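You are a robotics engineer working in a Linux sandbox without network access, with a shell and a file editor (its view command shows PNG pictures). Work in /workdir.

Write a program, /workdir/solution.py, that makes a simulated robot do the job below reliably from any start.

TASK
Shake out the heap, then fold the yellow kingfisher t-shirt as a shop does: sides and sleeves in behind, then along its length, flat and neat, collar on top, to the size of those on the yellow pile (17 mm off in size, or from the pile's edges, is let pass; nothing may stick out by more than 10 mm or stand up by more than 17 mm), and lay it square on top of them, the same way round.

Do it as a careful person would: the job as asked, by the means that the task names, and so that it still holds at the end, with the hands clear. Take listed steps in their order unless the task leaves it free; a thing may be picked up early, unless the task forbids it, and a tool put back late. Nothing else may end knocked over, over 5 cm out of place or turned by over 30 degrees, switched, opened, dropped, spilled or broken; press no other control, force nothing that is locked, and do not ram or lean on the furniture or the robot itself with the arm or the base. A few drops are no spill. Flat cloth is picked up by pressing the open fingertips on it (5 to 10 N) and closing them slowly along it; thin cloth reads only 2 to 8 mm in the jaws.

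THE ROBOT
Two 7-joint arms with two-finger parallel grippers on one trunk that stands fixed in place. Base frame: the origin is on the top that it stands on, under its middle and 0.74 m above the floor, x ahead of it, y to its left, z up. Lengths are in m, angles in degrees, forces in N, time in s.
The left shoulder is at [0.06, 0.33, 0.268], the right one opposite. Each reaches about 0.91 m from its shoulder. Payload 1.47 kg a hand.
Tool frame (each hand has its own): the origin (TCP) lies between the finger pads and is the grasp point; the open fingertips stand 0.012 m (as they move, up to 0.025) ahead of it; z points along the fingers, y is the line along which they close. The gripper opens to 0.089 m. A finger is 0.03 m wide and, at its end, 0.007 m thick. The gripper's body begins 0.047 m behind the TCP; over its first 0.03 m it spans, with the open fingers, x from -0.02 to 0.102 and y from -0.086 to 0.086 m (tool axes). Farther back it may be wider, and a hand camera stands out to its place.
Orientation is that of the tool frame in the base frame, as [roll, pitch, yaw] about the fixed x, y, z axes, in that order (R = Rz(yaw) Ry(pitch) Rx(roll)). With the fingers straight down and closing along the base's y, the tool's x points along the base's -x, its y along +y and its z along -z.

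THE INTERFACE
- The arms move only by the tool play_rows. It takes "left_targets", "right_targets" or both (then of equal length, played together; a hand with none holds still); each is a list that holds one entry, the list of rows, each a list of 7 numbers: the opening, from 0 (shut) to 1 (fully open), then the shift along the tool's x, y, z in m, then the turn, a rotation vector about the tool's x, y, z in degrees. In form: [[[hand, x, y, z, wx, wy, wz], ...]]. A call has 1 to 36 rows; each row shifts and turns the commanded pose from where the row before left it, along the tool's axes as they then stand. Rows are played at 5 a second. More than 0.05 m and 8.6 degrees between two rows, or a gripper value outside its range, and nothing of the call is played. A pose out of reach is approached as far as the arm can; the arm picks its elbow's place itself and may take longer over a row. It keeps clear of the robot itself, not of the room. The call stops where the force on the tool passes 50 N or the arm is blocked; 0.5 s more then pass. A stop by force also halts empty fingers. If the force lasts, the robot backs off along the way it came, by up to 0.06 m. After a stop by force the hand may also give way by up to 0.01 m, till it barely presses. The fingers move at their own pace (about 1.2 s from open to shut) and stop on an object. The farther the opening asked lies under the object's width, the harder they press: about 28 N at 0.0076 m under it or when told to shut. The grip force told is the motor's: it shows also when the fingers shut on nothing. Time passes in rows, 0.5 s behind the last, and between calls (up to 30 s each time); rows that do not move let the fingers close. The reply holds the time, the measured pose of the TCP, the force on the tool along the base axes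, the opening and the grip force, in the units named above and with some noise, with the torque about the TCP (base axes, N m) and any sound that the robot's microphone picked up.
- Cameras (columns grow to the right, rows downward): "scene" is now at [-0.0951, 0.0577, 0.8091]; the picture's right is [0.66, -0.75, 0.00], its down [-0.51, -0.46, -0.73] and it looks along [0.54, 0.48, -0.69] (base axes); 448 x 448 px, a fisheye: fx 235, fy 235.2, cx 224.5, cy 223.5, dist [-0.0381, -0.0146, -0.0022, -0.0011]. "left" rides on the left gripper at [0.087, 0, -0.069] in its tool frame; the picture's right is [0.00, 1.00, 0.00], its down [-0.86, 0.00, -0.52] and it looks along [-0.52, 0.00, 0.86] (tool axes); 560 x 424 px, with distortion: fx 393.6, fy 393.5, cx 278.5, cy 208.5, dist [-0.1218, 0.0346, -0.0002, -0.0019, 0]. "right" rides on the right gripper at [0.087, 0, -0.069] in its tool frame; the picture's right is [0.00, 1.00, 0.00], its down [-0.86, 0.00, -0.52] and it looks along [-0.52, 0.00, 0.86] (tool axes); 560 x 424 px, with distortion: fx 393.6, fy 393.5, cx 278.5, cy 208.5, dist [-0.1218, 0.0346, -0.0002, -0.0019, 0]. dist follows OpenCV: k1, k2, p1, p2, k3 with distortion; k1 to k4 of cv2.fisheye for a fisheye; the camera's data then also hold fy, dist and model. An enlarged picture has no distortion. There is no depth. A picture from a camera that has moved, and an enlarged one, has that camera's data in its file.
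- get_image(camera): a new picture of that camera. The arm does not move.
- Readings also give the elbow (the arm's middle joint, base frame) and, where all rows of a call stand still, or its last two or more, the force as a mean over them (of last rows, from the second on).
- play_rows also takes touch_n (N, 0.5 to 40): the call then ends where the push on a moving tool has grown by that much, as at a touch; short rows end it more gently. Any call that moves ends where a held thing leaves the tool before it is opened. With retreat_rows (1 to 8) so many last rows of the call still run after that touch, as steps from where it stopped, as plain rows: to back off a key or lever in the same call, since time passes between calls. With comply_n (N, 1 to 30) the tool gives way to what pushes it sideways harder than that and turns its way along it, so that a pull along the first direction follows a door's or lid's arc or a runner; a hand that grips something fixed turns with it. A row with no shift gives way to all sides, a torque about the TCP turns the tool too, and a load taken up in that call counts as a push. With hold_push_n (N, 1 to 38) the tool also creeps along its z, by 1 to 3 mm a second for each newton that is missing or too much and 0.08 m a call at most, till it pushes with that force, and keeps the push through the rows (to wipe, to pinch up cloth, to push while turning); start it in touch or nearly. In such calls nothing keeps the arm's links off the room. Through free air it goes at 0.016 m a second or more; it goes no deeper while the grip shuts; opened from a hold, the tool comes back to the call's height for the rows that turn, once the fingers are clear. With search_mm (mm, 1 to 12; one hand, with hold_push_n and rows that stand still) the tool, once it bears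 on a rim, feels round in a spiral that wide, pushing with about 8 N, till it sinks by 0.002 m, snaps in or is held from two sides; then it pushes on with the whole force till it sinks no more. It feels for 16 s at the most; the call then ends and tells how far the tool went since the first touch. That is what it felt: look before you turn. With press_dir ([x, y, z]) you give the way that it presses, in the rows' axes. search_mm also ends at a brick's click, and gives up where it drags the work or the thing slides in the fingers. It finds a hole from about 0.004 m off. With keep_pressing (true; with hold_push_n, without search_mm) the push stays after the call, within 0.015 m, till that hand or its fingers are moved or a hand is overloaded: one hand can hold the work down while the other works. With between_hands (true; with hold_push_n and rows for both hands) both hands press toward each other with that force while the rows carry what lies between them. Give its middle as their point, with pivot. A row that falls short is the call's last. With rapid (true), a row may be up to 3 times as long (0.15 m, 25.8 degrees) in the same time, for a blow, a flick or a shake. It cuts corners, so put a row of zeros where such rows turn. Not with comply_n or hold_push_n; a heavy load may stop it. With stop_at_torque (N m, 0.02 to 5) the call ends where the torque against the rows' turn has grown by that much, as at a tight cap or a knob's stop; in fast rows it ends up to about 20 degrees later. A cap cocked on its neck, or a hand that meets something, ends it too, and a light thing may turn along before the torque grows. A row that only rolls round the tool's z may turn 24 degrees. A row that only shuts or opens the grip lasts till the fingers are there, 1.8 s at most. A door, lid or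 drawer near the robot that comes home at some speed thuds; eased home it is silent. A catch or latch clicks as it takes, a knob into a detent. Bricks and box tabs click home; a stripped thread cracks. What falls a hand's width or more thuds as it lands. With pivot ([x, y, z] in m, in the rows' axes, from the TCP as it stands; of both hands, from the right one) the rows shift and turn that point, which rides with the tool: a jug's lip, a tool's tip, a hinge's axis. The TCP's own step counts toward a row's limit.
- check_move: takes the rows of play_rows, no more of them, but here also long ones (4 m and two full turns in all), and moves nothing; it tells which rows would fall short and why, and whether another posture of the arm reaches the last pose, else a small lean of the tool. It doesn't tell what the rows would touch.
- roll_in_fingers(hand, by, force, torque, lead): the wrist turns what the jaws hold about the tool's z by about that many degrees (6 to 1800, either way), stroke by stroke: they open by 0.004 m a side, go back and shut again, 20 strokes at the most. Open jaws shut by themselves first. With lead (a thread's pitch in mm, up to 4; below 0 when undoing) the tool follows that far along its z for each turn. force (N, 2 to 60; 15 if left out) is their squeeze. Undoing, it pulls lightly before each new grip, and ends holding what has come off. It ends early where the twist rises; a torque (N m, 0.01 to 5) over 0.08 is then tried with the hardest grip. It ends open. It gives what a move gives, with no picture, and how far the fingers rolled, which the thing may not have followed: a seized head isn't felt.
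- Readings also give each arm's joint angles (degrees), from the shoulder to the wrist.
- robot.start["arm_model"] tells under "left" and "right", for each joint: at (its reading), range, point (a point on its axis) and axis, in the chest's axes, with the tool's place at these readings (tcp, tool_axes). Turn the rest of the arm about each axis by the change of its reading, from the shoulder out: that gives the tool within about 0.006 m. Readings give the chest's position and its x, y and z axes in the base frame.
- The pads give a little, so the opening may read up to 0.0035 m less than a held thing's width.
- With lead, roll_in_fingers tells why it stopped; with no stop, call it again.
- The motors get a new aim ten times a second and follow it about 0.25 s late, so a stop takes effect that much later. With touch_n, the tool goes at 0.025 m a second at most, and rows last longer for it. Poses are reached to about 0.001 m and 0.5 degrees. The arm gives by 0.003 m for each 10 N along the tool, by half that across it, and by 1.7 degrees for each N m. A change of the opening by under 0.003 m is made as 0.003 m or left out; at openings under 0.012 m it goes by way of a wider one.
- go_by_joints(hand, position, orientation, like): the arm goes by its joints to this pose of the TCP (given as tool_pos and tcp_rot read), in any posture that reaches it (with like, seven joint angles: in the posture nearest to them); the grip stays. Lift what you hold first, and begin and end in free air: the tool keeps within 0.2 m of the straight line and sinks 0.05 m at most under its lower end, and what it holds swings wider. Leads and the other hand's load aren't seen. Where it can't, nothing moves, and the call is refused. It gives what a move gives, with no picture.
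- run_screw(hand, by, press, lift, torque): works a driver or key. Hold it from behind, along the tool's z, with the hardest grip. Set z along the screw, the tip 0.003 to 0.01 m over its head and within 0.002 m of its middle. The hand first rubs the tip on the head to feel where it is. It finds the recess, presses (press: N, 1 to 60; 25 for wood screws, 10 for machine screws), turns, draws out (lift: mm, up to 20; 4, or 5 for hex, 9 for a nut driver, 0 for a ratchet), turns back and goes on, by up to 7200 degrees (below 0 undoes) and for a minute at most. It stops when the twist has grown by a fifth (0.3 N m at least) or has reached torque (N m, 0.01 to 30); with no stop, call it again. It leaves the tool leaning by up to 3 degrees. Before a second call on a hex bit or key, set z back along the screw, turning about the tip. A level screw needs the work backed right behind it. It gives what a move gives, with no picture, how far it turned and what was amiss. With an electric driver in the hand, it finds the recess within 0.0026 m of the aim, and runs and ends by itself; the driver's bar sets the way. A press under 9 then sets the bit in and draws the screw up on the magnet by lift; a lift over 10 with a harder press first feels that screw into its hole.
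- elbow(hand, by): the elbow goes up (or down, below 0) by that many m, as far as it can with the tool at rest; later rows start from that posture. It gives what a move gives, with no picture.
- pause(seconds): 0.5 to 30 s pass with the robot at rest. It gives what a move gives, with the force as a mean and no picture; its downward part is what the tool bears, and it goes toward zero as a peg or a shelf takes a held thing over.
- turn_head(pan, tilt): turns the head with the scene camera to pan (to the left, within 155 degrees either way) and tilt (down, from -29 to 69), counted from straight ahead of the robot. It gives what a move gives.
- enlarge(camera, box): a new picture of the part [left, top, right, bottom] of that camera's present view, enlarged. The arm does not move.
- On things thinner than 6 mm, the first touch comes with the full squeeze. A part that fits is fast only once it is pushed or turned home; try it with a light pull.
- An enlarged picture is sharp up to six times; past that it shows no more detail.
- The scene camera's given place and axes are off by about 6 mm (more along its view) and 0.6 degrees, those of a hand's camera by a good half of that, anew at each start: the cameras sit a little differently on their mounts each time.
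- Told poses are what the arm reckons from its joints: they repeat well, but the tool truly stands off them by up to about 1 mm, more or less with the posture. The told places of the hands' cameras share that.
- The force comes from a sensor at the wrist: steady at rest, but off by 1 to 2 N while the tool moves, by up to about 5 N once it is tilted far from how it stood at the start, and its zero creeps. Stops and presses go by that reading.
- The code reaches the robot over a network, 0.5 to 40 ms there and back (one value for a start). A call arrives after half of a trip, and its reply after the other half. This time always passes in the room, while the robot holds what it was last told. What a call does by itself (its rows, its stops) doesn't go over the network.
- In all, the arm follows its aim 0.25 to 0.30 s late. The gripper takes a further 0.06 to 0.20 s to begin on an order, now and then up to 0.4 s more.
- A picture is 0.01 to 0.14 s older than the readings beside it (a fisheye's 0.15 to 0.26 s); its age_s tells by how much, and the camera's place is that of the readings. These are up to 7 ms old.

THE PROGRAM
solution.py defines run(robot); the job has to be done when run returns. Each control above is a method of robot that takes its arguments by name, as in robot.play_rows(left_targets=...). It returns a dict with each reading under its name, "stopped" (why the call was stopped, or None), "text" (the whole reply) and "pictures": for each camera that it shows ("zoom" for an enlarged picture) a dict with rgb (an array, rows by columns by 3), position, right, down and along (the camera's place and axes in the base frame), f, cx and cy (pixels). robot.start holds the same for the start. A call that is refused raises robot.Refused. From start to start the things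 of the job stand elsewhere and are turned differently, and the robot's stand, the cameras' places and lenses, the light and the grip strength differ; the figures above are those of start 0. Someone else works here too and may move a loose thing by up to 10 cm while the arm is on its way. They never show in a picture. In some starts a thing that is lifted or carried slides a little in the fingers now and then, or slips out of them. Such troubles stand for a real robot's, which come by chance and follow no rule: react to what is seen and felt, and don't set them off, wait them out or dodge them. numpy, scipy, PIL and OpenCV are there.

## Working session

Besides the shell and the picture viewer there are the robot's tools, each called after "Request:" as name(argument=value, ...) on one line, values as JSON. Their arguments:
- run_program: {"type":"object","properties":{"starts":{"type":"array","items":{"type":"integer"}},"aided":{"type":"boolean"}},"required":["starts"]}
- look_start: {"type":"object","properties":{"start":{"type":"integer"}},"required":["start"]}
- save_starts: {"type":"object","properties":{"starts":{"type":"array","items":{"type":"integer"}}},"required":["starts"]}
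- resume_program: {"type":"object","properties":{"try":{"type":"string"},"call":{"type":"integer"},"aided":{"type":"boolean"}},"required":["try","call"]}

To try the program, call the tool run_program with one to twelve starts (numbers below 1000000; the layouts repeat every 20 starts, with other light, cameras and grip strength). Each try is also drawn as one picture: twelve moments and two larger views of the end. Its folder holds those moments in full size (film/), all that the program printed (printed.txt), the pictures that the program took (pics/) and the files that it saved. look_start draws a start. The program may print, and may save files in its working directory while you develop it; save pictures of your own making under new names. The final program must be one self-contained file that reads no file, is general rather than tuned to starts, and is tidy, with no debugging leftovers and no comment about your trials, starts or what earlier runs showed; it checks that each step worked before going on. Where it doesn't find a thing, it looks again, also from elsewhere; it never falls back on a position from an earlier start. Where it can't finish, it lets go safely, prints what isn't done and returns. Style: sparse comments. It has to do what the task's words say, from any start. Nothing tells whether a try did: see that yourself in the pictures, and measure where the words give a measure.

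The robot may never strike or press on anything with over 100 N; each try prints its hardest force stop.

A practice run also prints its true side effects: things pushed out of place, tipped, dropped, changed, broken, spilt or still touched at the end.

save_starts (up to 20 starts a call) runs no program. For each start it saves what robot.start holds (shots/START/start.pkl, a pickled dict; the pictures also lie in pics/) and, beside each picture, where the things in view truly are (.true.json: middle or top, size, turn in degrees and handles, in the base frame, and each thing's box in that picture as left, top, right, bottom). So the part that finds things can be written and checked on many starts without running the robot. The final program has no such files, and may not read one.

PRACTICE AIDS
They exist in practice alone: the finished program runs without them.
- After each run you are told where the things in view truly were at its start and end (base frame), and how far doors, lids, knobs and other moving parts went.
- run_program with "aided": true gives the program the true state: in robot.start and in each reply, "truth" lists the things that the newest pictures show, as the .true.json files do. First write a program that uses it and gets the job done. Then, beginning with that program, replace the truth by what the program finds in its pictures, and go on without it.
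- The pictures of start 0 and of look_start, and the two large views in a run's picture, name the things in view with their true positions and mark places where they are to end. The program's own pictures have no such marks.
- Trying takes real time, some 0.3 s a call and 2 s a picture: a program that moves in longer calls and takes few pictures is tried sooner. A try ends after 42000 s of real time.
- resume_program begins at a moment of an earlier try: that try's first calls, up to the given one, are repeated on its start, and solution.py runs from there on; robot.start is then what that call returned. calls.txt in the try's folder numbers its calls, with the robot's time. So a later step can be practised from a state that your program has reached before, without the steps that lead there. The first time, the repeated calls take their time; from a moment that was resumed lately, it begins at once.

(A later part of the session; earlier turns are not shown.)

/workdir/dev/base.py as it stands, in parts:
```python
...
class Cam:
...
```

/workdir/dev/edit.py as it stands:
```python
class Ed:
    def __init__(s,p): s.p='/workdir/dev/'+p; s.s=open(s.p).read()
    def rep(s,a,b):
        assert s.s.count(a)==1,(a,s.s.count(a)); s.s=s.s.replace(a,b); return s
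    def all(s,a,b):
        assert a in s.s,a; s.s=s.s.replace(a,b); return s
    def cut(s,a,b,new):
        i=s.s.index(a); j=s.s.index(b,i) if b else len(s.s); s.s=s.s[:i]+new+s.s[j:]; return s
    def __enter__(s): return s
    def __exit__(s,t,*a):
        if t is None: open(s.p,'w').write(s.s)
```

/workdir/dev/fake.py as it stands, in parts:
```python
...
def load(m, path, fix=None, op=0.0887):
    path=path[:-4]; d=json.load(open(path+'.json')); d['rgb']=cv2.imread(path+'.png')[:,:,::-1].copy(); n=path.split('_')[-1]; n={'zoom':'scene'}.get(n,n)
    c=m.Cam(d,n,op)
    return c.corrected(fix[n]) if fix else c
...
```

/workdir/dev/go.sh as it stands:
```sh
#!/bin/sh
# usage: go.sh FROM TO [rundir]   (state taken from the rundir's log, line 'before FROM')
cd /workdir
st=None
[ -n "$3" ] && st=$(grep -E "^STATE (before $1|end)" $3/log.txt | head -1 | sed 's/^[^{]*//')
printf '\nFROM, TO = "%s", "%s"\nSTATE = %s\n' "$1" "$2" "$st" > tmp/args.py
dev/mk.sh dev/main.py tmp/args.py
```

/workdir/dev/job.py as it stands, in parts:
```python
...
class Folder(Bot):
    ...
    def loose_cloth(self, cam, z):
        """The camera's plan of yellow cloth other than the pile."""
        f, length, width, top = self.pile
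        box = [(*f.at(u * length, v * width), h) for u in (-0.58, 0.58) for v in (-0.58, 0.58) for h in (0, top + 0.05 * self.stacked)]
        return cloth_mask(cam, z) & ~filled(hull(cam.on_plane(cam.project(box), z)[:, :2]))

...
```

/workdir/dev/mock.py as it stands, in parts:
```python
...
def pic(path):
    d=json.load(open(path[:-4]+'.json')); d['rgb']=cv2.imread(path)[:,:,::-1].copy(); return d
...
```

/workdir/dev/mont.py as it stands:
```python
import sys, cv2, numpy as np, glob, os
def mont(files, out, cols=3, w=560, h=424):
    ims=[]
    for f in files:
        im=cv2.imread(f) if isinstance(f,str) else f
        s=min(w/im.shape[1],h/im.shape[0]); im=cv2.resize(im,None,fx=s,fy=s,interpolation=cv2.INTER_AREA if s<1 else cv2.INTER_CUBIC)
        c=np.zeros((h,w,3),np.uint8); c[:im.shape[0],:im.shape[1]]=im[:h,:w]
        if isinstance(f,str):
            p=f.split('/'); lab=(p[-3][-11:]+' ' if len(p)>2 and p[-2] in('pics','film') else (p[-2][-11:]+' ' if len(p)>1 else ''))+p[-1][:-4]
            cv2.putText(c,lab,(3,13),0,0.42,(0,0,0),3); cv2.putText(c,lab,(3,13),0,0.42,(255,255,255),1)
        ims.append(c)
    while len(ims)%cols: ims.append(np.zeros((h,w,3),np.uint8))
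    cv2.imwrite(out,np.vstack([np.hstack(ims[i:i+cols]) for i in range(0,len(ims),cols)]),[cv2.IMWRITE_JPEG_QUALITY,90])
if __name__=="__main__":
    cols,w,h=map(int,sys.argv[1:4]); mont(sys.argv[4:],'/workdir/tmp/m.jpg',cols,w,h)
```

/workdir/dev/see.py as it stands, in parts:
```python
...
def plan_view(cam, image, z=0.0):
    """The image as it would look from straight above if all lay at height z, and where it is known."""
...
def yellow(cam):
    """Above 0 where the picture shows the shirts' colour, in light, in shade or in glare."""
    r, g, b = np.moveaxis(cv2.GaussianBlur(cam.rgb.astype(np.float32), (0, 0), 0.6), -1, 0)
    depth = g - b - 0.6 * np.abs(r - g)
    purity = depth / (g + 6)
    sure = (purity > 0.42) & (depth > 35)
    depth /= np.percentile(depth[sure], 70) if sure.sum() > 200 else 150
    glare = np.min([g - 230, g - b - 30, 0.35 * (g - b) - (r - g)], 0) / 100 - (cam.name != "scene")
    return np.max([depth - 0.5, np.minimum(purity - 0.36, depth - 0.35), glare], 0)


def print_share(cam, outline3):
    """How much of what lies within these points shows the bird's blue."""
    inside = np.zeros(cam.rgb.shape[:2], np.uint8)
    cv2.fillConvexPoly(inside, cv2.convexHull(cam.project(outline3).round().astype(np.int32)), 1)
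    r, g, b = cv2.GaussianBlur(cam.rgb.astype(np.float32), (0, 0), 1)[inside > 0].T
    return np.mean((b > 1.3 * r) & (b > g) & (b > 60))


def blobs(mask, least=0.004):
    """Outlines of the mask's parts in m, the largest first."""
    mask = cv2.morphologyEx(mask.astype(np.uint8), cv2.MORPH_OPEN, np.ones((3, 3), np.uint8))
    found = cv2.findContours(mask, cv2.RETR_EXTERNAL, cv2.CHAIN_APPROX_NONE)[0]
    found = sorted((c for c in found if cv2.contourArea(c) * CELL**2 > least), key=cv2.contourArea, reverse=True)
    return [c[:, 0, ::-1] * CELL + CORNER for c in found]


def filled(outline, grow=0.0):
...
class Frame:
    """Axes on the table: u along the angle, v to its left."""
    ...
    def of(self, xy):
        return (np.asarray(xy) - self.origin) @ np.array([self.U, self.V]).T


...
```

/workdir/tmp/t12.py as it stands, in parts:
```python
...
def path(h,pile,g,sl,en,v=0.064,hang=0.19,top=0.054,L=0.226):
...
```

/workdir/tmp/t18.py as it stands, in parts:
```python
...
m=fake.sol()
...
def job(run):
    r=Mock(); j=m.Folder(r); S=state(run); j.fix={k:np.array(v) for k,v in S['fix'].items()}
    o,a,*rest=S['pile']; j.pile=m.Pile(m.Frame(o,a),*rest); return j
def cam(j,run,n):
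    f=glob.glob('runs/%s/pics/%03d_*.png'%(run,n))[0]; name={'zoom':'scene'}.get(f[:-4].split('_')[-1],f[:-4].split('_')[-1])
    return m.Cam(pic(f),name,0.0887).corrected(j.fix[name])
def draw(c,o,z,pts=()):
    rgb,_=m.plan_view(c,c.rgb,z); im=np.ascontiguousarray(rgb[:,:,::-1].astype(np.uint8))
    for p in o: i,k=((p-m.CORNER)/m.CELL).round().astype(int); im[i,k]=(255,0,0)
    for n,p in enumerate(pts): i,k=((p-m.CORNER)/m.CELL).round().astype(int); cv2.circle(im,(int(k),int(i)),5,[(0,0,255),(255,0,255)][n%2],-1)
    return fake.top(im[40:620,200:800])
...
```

View /workdir/tmp/m.jpg

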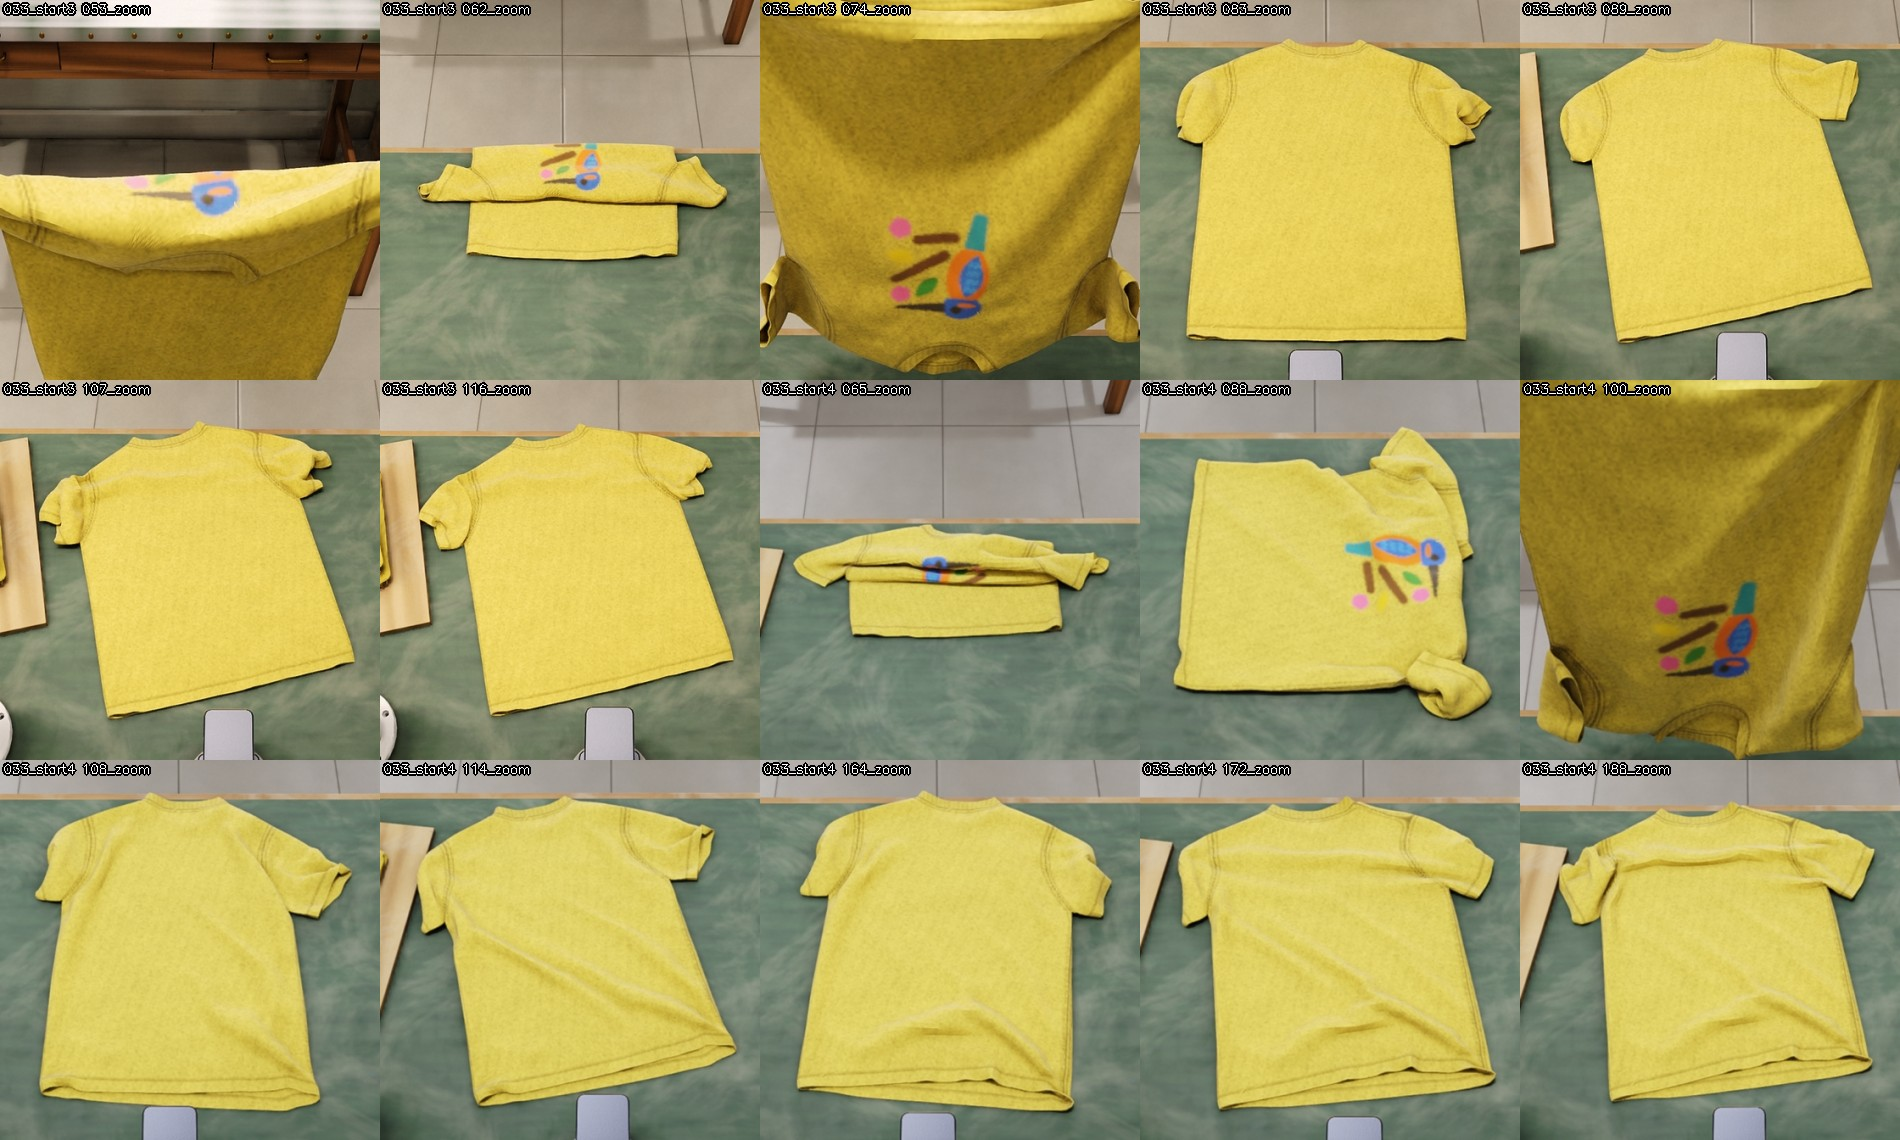

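```bash
cd /workdir && cat > tmp/t22.py <<'E'
import sys; sys.path.insert(0,'/workdir/tmp')
from t18 import *
run='033_start12'; j=job(run)
c=cam(j,run,26); o=m.blobs(j.loose_cloth(c,0.005))[0]
c2=cam(j,run,35); near = m.filled(o, 0.12) & ~m.filled(o, 0.015)
b=m.blobs(j.loose_cloth(c2,0.005)&near,0.0005); print([(x.mean(0),m.filled(x).sum()) for x in b])
ims=[draw(c,o,0.005),draw(c2,np.vstack([o]+b),0.005),cv2.imread(f'runs/{run}/pics/035_zoom.png')]
mont.mont(ims,'tmp/m.jpg',3,500,490)
E
python3 tmp/t22.py
```

```text
[(array([ 0.1705    , -0.04464535]), np.int64(1145)), (array([ 0.11844693, -0.05317318]), np.int64(723))]
```

View /workdir/tmp/m.jpg

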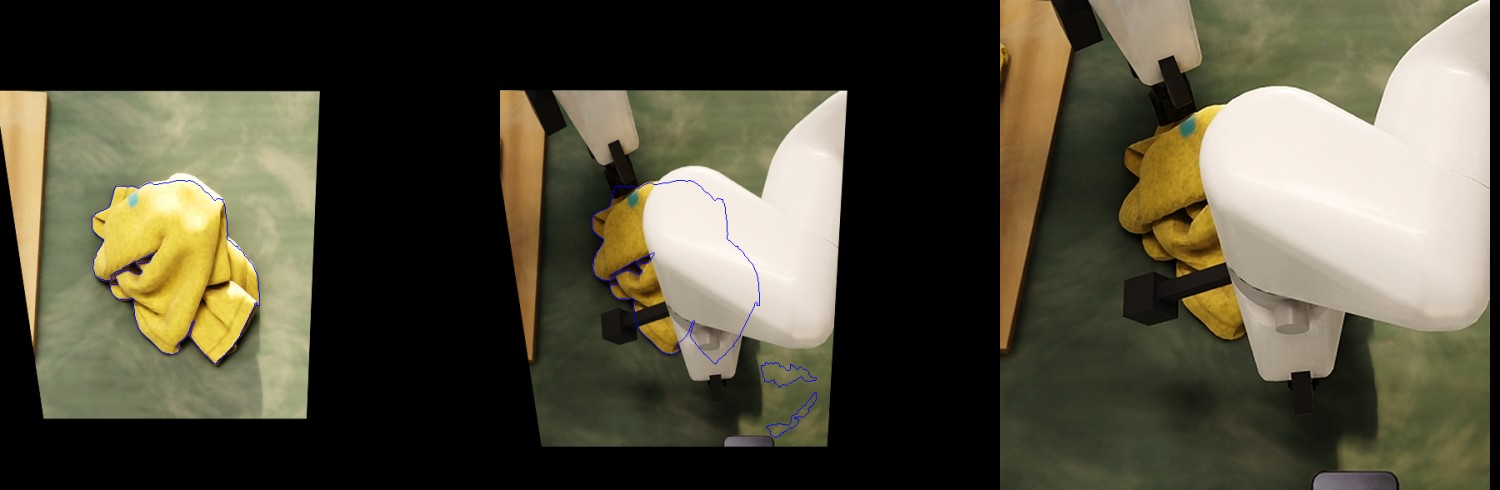

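Request:
save_starts(starts=[100,101,102,103,104,105,106,107,108,109,110,111,112,113,114,115,116,117,118,119])

```text
shots/100: start.pkl, pics/000_scene.true.json, pics/000_right.true.json, pics/000_left.true.json
shots/101: start.pkl, pics/000_scene.true.json, pics/000_right.true.json, pics/000_left.true.json
shots/102: start.pkl, pics/000_scene.true.json, pics/000_right.true.json, pics/000_left.true.json
shots/103: start.pkl, pics/000_scene.true.json, pics/000_right.true.json, pics/000_left.true.json
shots/104: start.pkl, pics/000_scene.true.json, pics/000_right.true.json, pics/000_left.true.json
shots/105: start.pkl, pics/000_scene.true.json, pics/000_right.true.json, pics/000_left.true.json
shots/106: start.pkl, pics/000_scene.true.json, pics/000_right.true.json, pics/000_left.true.json
shots/107: start.pkl, pics/000_scene.true.json, pics/000_right.true.json, pics/000_left.true.json
shots/108: start.pkl, pics/000_scene.true.json, pics/000_right.true.json, pics/000_left.true.json
shots/109: start.pkl, pics/000_scene.true.json, pics/000_right.true.json, pics/000_left.true.json
shots/110: start.pkl, pics/000_scene.true.json, pics/000_right.true.json, pics/000_left.true.json
shots/111: start.pkl, pics/000_scene.true.json, pics/000_right.true.json, pics/000_left.true.json
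shots/112: start.pkl, pics/000_scene.true.json, pics/000_right.true.json, pics/000_left.true.json
shots/113: start.pkl, pics/000_scene.true.json, pics/000_right.true.json, pics/000_left.true.json
shots/114: start.pkl, pics/000_scene.true.json, pics/000_right.true.json, pics/000_left.true.json
shots/115: start.pkl, pics/000_scene.true.json, pics/000_right.true.json, pics/000_left.true.json
shots/116: start.pkl, pics/000_scene.true.json, pics/000_right.true.json, pics/000_left.true.json
shots/117: start.pkl, pics/000_scene.true.json, pics/000_right.true.json, pics/000_left.true.json
shots/118: start.pkl, pics/000_scene.true.json, pics/000_right.true.json, pics/000_left.true.json
shots/119: start.pkl, pics/000_scene.true.json, pics/000_right.true.json, pics/000_left.true.json
```

Request:
save_starts(starts=[120,121,122,123,124,125,126,127,128,129,130,131,132,133,134,135,136,137,138,139])

```text
shots/120: start.pkl, pics/000_scene.true.json, pics/000_right.true.json, pics/000_left.true.json
shots/121: start.pkl, pics/000_scene.true.json, pics/000_right.true.json, pics/000_left.true.json
shots/122: start.pkl, pics/000_scene.true.json, pics/000_right.true.json, pics/000_left.true.json
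shots/123: start.pkl, pics/000_scene.true.json, pics/000_right.true.json, pics/000_left.true.json
shots/124: start.pkl, pics/000_scene.true.json, pics/000_right.true.json, pics/000_left.true.json
shots/125: start.pkl, pics/000_scene.true.json, pics/000_right.true.json, pics/000_left.true.json
shots/126: start.pkl, pics/000_scene.true.json, pics/000_right.true.json, pics/000_left.true.json
shots/127: start.pkl, pics/000_scene.true.json, pics/000_right.true.json, pics/000_left.true.json
shots/128: start.pkl, pics/000_scene.true.json, pics/000_right.true.json, pics/000_left.true.json
shots/129: start.pkl, pics/000_scene.true.json, pics/000_right.true.json, pics/000_left.true.json
shots/130: start.pkl, pics/000_scene.true.json, pics/000_right.true.json, pics/000_left.true.json
shots/131: start.pkl, pics/000_scene.true.json, pics/000_right.true.json, pics/000_left.true.json
shots/132: start.pkl, pics/000_scene.true.json, pics/000_right.true.json, pics/000_left.true.json
shots/133: start.pkl, pics/000_scene.true.json, pics/000_right.true.json, pics/000_left.true.json
shots/134: start.pkl, pics/000_scene.true.json, pics/000_right.true.json, pics/000_left.true.json
shots/135: start.pkl, pics/000_scene.true.json, pics/000_right.true.json, pics/000_left.true.json
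shots/136: start.pkl, pics/000_scene.true.json, pics/000_right.true.json, pics/000_left.true.json
shots/137: start.pkl, pics/000_scene.true.json, pics/000_right.true.json, pics/000_left.true.json
shots/138: start.pkl, pics/000_scene.true.json, pics/000_right.true.json, pics/000_left.true.json
shots/139: start.pkl, pics/000_scene.true.json, pics/000_right.true.json, pics/000_left.true.json
```

```bash
cd /workdir && cat > tmp/t23.py <<'E'
import sys; sys.path.insert(0,'/workdir/tmp')
from t18 import *
ims=[]
for s in list(range(100,140)):
    im=cv2.imread(f'shots/{s}/pics/000_scene.png'); ims.append(im[130:400,80:400].copy())
mont.mont(ims,'tmp/m.jpg',8,230,194)
E
python3 tmp/t23.py
```

```text
(no output)
```

View /workdir/tmp/m.jpg

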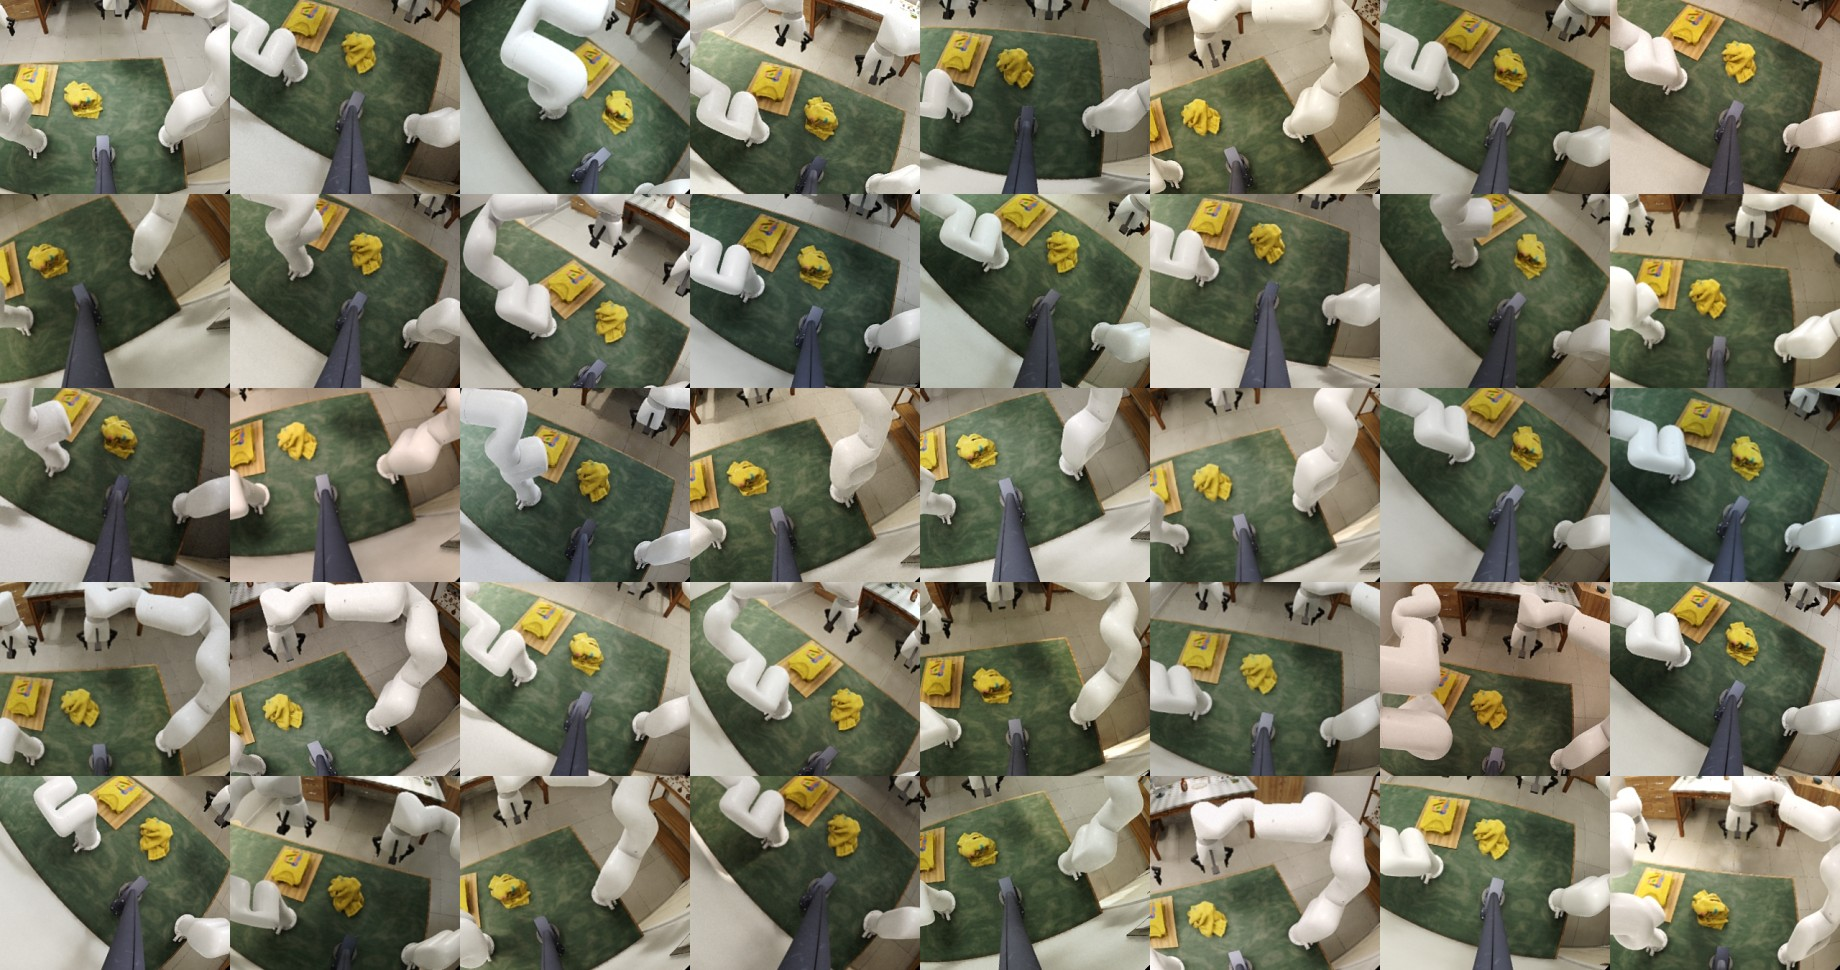

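```bash
cd /workdir && cat > tmp/t24.py <<'E'
import sys,json; sys.path.insert(0,'/workdir/tmp')
from t18 import *
out=[]
for s in list(range(20))+list(range(100,140)):
    c=m.Cam(pic(f'shots/{s}/pics/000_scene.png'),'scene')
    T=json.load(open(f'shots/{s}/pics/000_scene.true.json')); T=T if isinstance(T,list) else T.get('things',T)
    rgb,known=m.plan_view(c,c.rgb,0.0); r,g,b=np.moveaxis(rgb,-1,0); depth=g-b-0.6*np.abs(r-g); pur=depth/(g+6)
    G=m.GRID; tab=known&(G[...,0]>0.13)&(G[...,0]<0.52)&(G[...,1]>-0.37)&(G[...,1]<-0.08)
    sh=known&(np.linalg.norm(G-(0.31,0.085),axis=2)<0.07)&(pur>0.3)
    ref=np.percentile(depth[sh],70)
    B=[t for t in T if 'board' in t['name']]
    bp=bd=0
    if B:
        f=m.Frame(B[0]['centre'][:2],B[0]['yaw']-90); uv=f.of(G); bm=known&(np.abs(uv[...,0]+0.0)<0.12)&(uv[...,1]<-0.108)&(uv[...,1]>-0.122)
        bp,bd=np.percentile(pur[bm],90),np.percentile(depth[bm],90)/ref
    out.append((s,np.percentile(pur[tab],99.9),np.percentile(depth[tab],99.9)/ref,bp,bd,np.percentile(pur[sh],5),np.median(pur[sh]),ref))
out=np.array(out); np.set_printoptions(precision=2,suppress=True,linewidth=150)
print('s tabpur tabdepth boardpur boarddepth shirt5 shirt50 ref')
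print(out[np.argsort(-out[:,1])][:7]); print(out[np.argsort(-out[:,3])][:5]); print(out[np.argsort(out[:,6])][:5]); print(np.median(out,0))
E
python3 tmp/t24.py
```

```text
s tabpur tabdepth boardpur boarddepth shirt5 shirt50 ref
[[105.     0.4    0.35   0.31   0.4    0.49   0.58 112.73]
 [112.     0.4    0.32   0.38   0.45   0.54   0.62 104.2 ]
 [136.     0.37   0.41   0.3    0.42   0.41   0.57 107.74]
 [106.     0.37   0.28   0.36   0.4    0.41   0.56  96.67]
 [ 16.     0.36   0.22   0.38   0.33   0.4    0.56 121.82]
 [138.     0.36   0.23   0.27   0.38   0.52   0.58 111.26]
 [131.     0.35   0.23   0.35   0.29   0.38   0.53 108.54]]
[[ 16.     0.36   0.22   0.38   0.33   0.4    0.56 121.82]
 [112.     0.4    0.32   0.38   0.45   0.54   0.62 104.2 ]
 [106.     0.37   0.28   0.36   0.4    0.41   0.56  96.67]
 [131.     0.35   0.23   0.35   0.29   0.38   0.53 108.54]
 [ 15.     0.24   0.27   0.33   0.51   0.55   0.63  94.74]]
[[100.     0.19   0.2    0.22   0.42   0.38   0.48 107.68]
 [  0.     0.17   0.15   0.17   0.31   0.34   0.49  89.97]
 [126.     0.33   0.29   0.2    0.38   0.35   0.49 101.15]
 [ 11.     0.18   0.19   0.21   0.35   0.36   0.49  94.64]
 [120.     0.19   0.2    0.22   0.41   0.37   0.49 105.09]]
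[109.5    0.24   0.25   0.25   0.39   0.46   0.55  98.58]
```

```bash
cd /workdir && cp solution.py tmp/sol_033.py && python3 - <<'E'
import sys; sys.path.insert(0,'dev')
from edit import Ed
with Ed('see.py') as e:
    e.cut("    depth /= np.percentile(depth[sure], 70)","\n\ndef print_share",'''    usual, tone = (np.percentile(depth[sure], 70), np.median(purity[sure])) if sure.sum() > 200 else (150, 0.55)
    lit = np.minimum(depth / usual - 0.5, np.maximum(purity - tone + 0.22, (g - 200) / 100))
    shaded = np.minimum(purity - np.clip(tone - 0.14, 0.36, 0.46), depth / usual - 0.35)
    glare = np.min([g - 230, g - b - 30, 0.35 * (g - b) - (r - g)], 0) / 100 - (cam.name != "scene")
    return np.max([lit, shaded, glare], 0)
''')
E
dev/go.sh spread views; cat > tmp/t25.py <<'E'
import sys,json; sys.path.insert(0,'/workdir/tmp')
from t18 import *
import sol_033 as old
fs=sorted(glob.glob('runs/03[123]_*/pics/*.png'))[::2]+sorted(glob.glob('shots/1??/pics/*.png'))
res=[]
for f in fs:
    name={'zoom':'scene'}.get(f[:-4].split('_')[-1],f[:-4].split('_')[-1])
    class C: pass
    c=C(); c.name=name; c.rgb=cv2.imread(f)[:,:,::-1]
    a,b=old.yellow(c)>0,m.yellow(c)>0
    d=cv2.morphologyEx((a^b).astype(np.uint8),cv2.MORPH_OPEN,np.ones((3,3),np.uint8))
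    res.append((d.mean(),f,d))
res.sort(key=lambda r:-r[0]); print(len(res),[round(r[0],3) for r in res[:60:3]])
ims=[]
for v,f,d in res[:48:2]:
    im=cv2.imread(f); cs=cv2.findContours(d,cv2.RETR_LIST,cv2.CHAIN_APPROX_NONE)[0]; cv2.drawContours(im,cs,-1,(255,0,255),2); cv2.putText(im,f[5:].replace('pics/',''),(2,25),0,0.8,(0,0,255),2); ims.append(im)
mont.mont(ims,'tmp/m.jpg',8,230,200)
E
python3 tmp/t25.py
```

```text
588 [np.float64(0.019), np.float64(0.004), np.float64(0.001), np.float64(0.001), np.float64(0.001), np.float64(0.001), np.float64(0.001), np.float64(0.001), np.float64(0.001), np.float64(0.001), np.float64(0.001), np.float64(0.001), np.float64(0.001), np.float64(0.001), np.float64(0.0), np.float64(0.0), np.float64(0.0), np.float64(0.0), np.float64(0.0), np.float64(0.0)]
```

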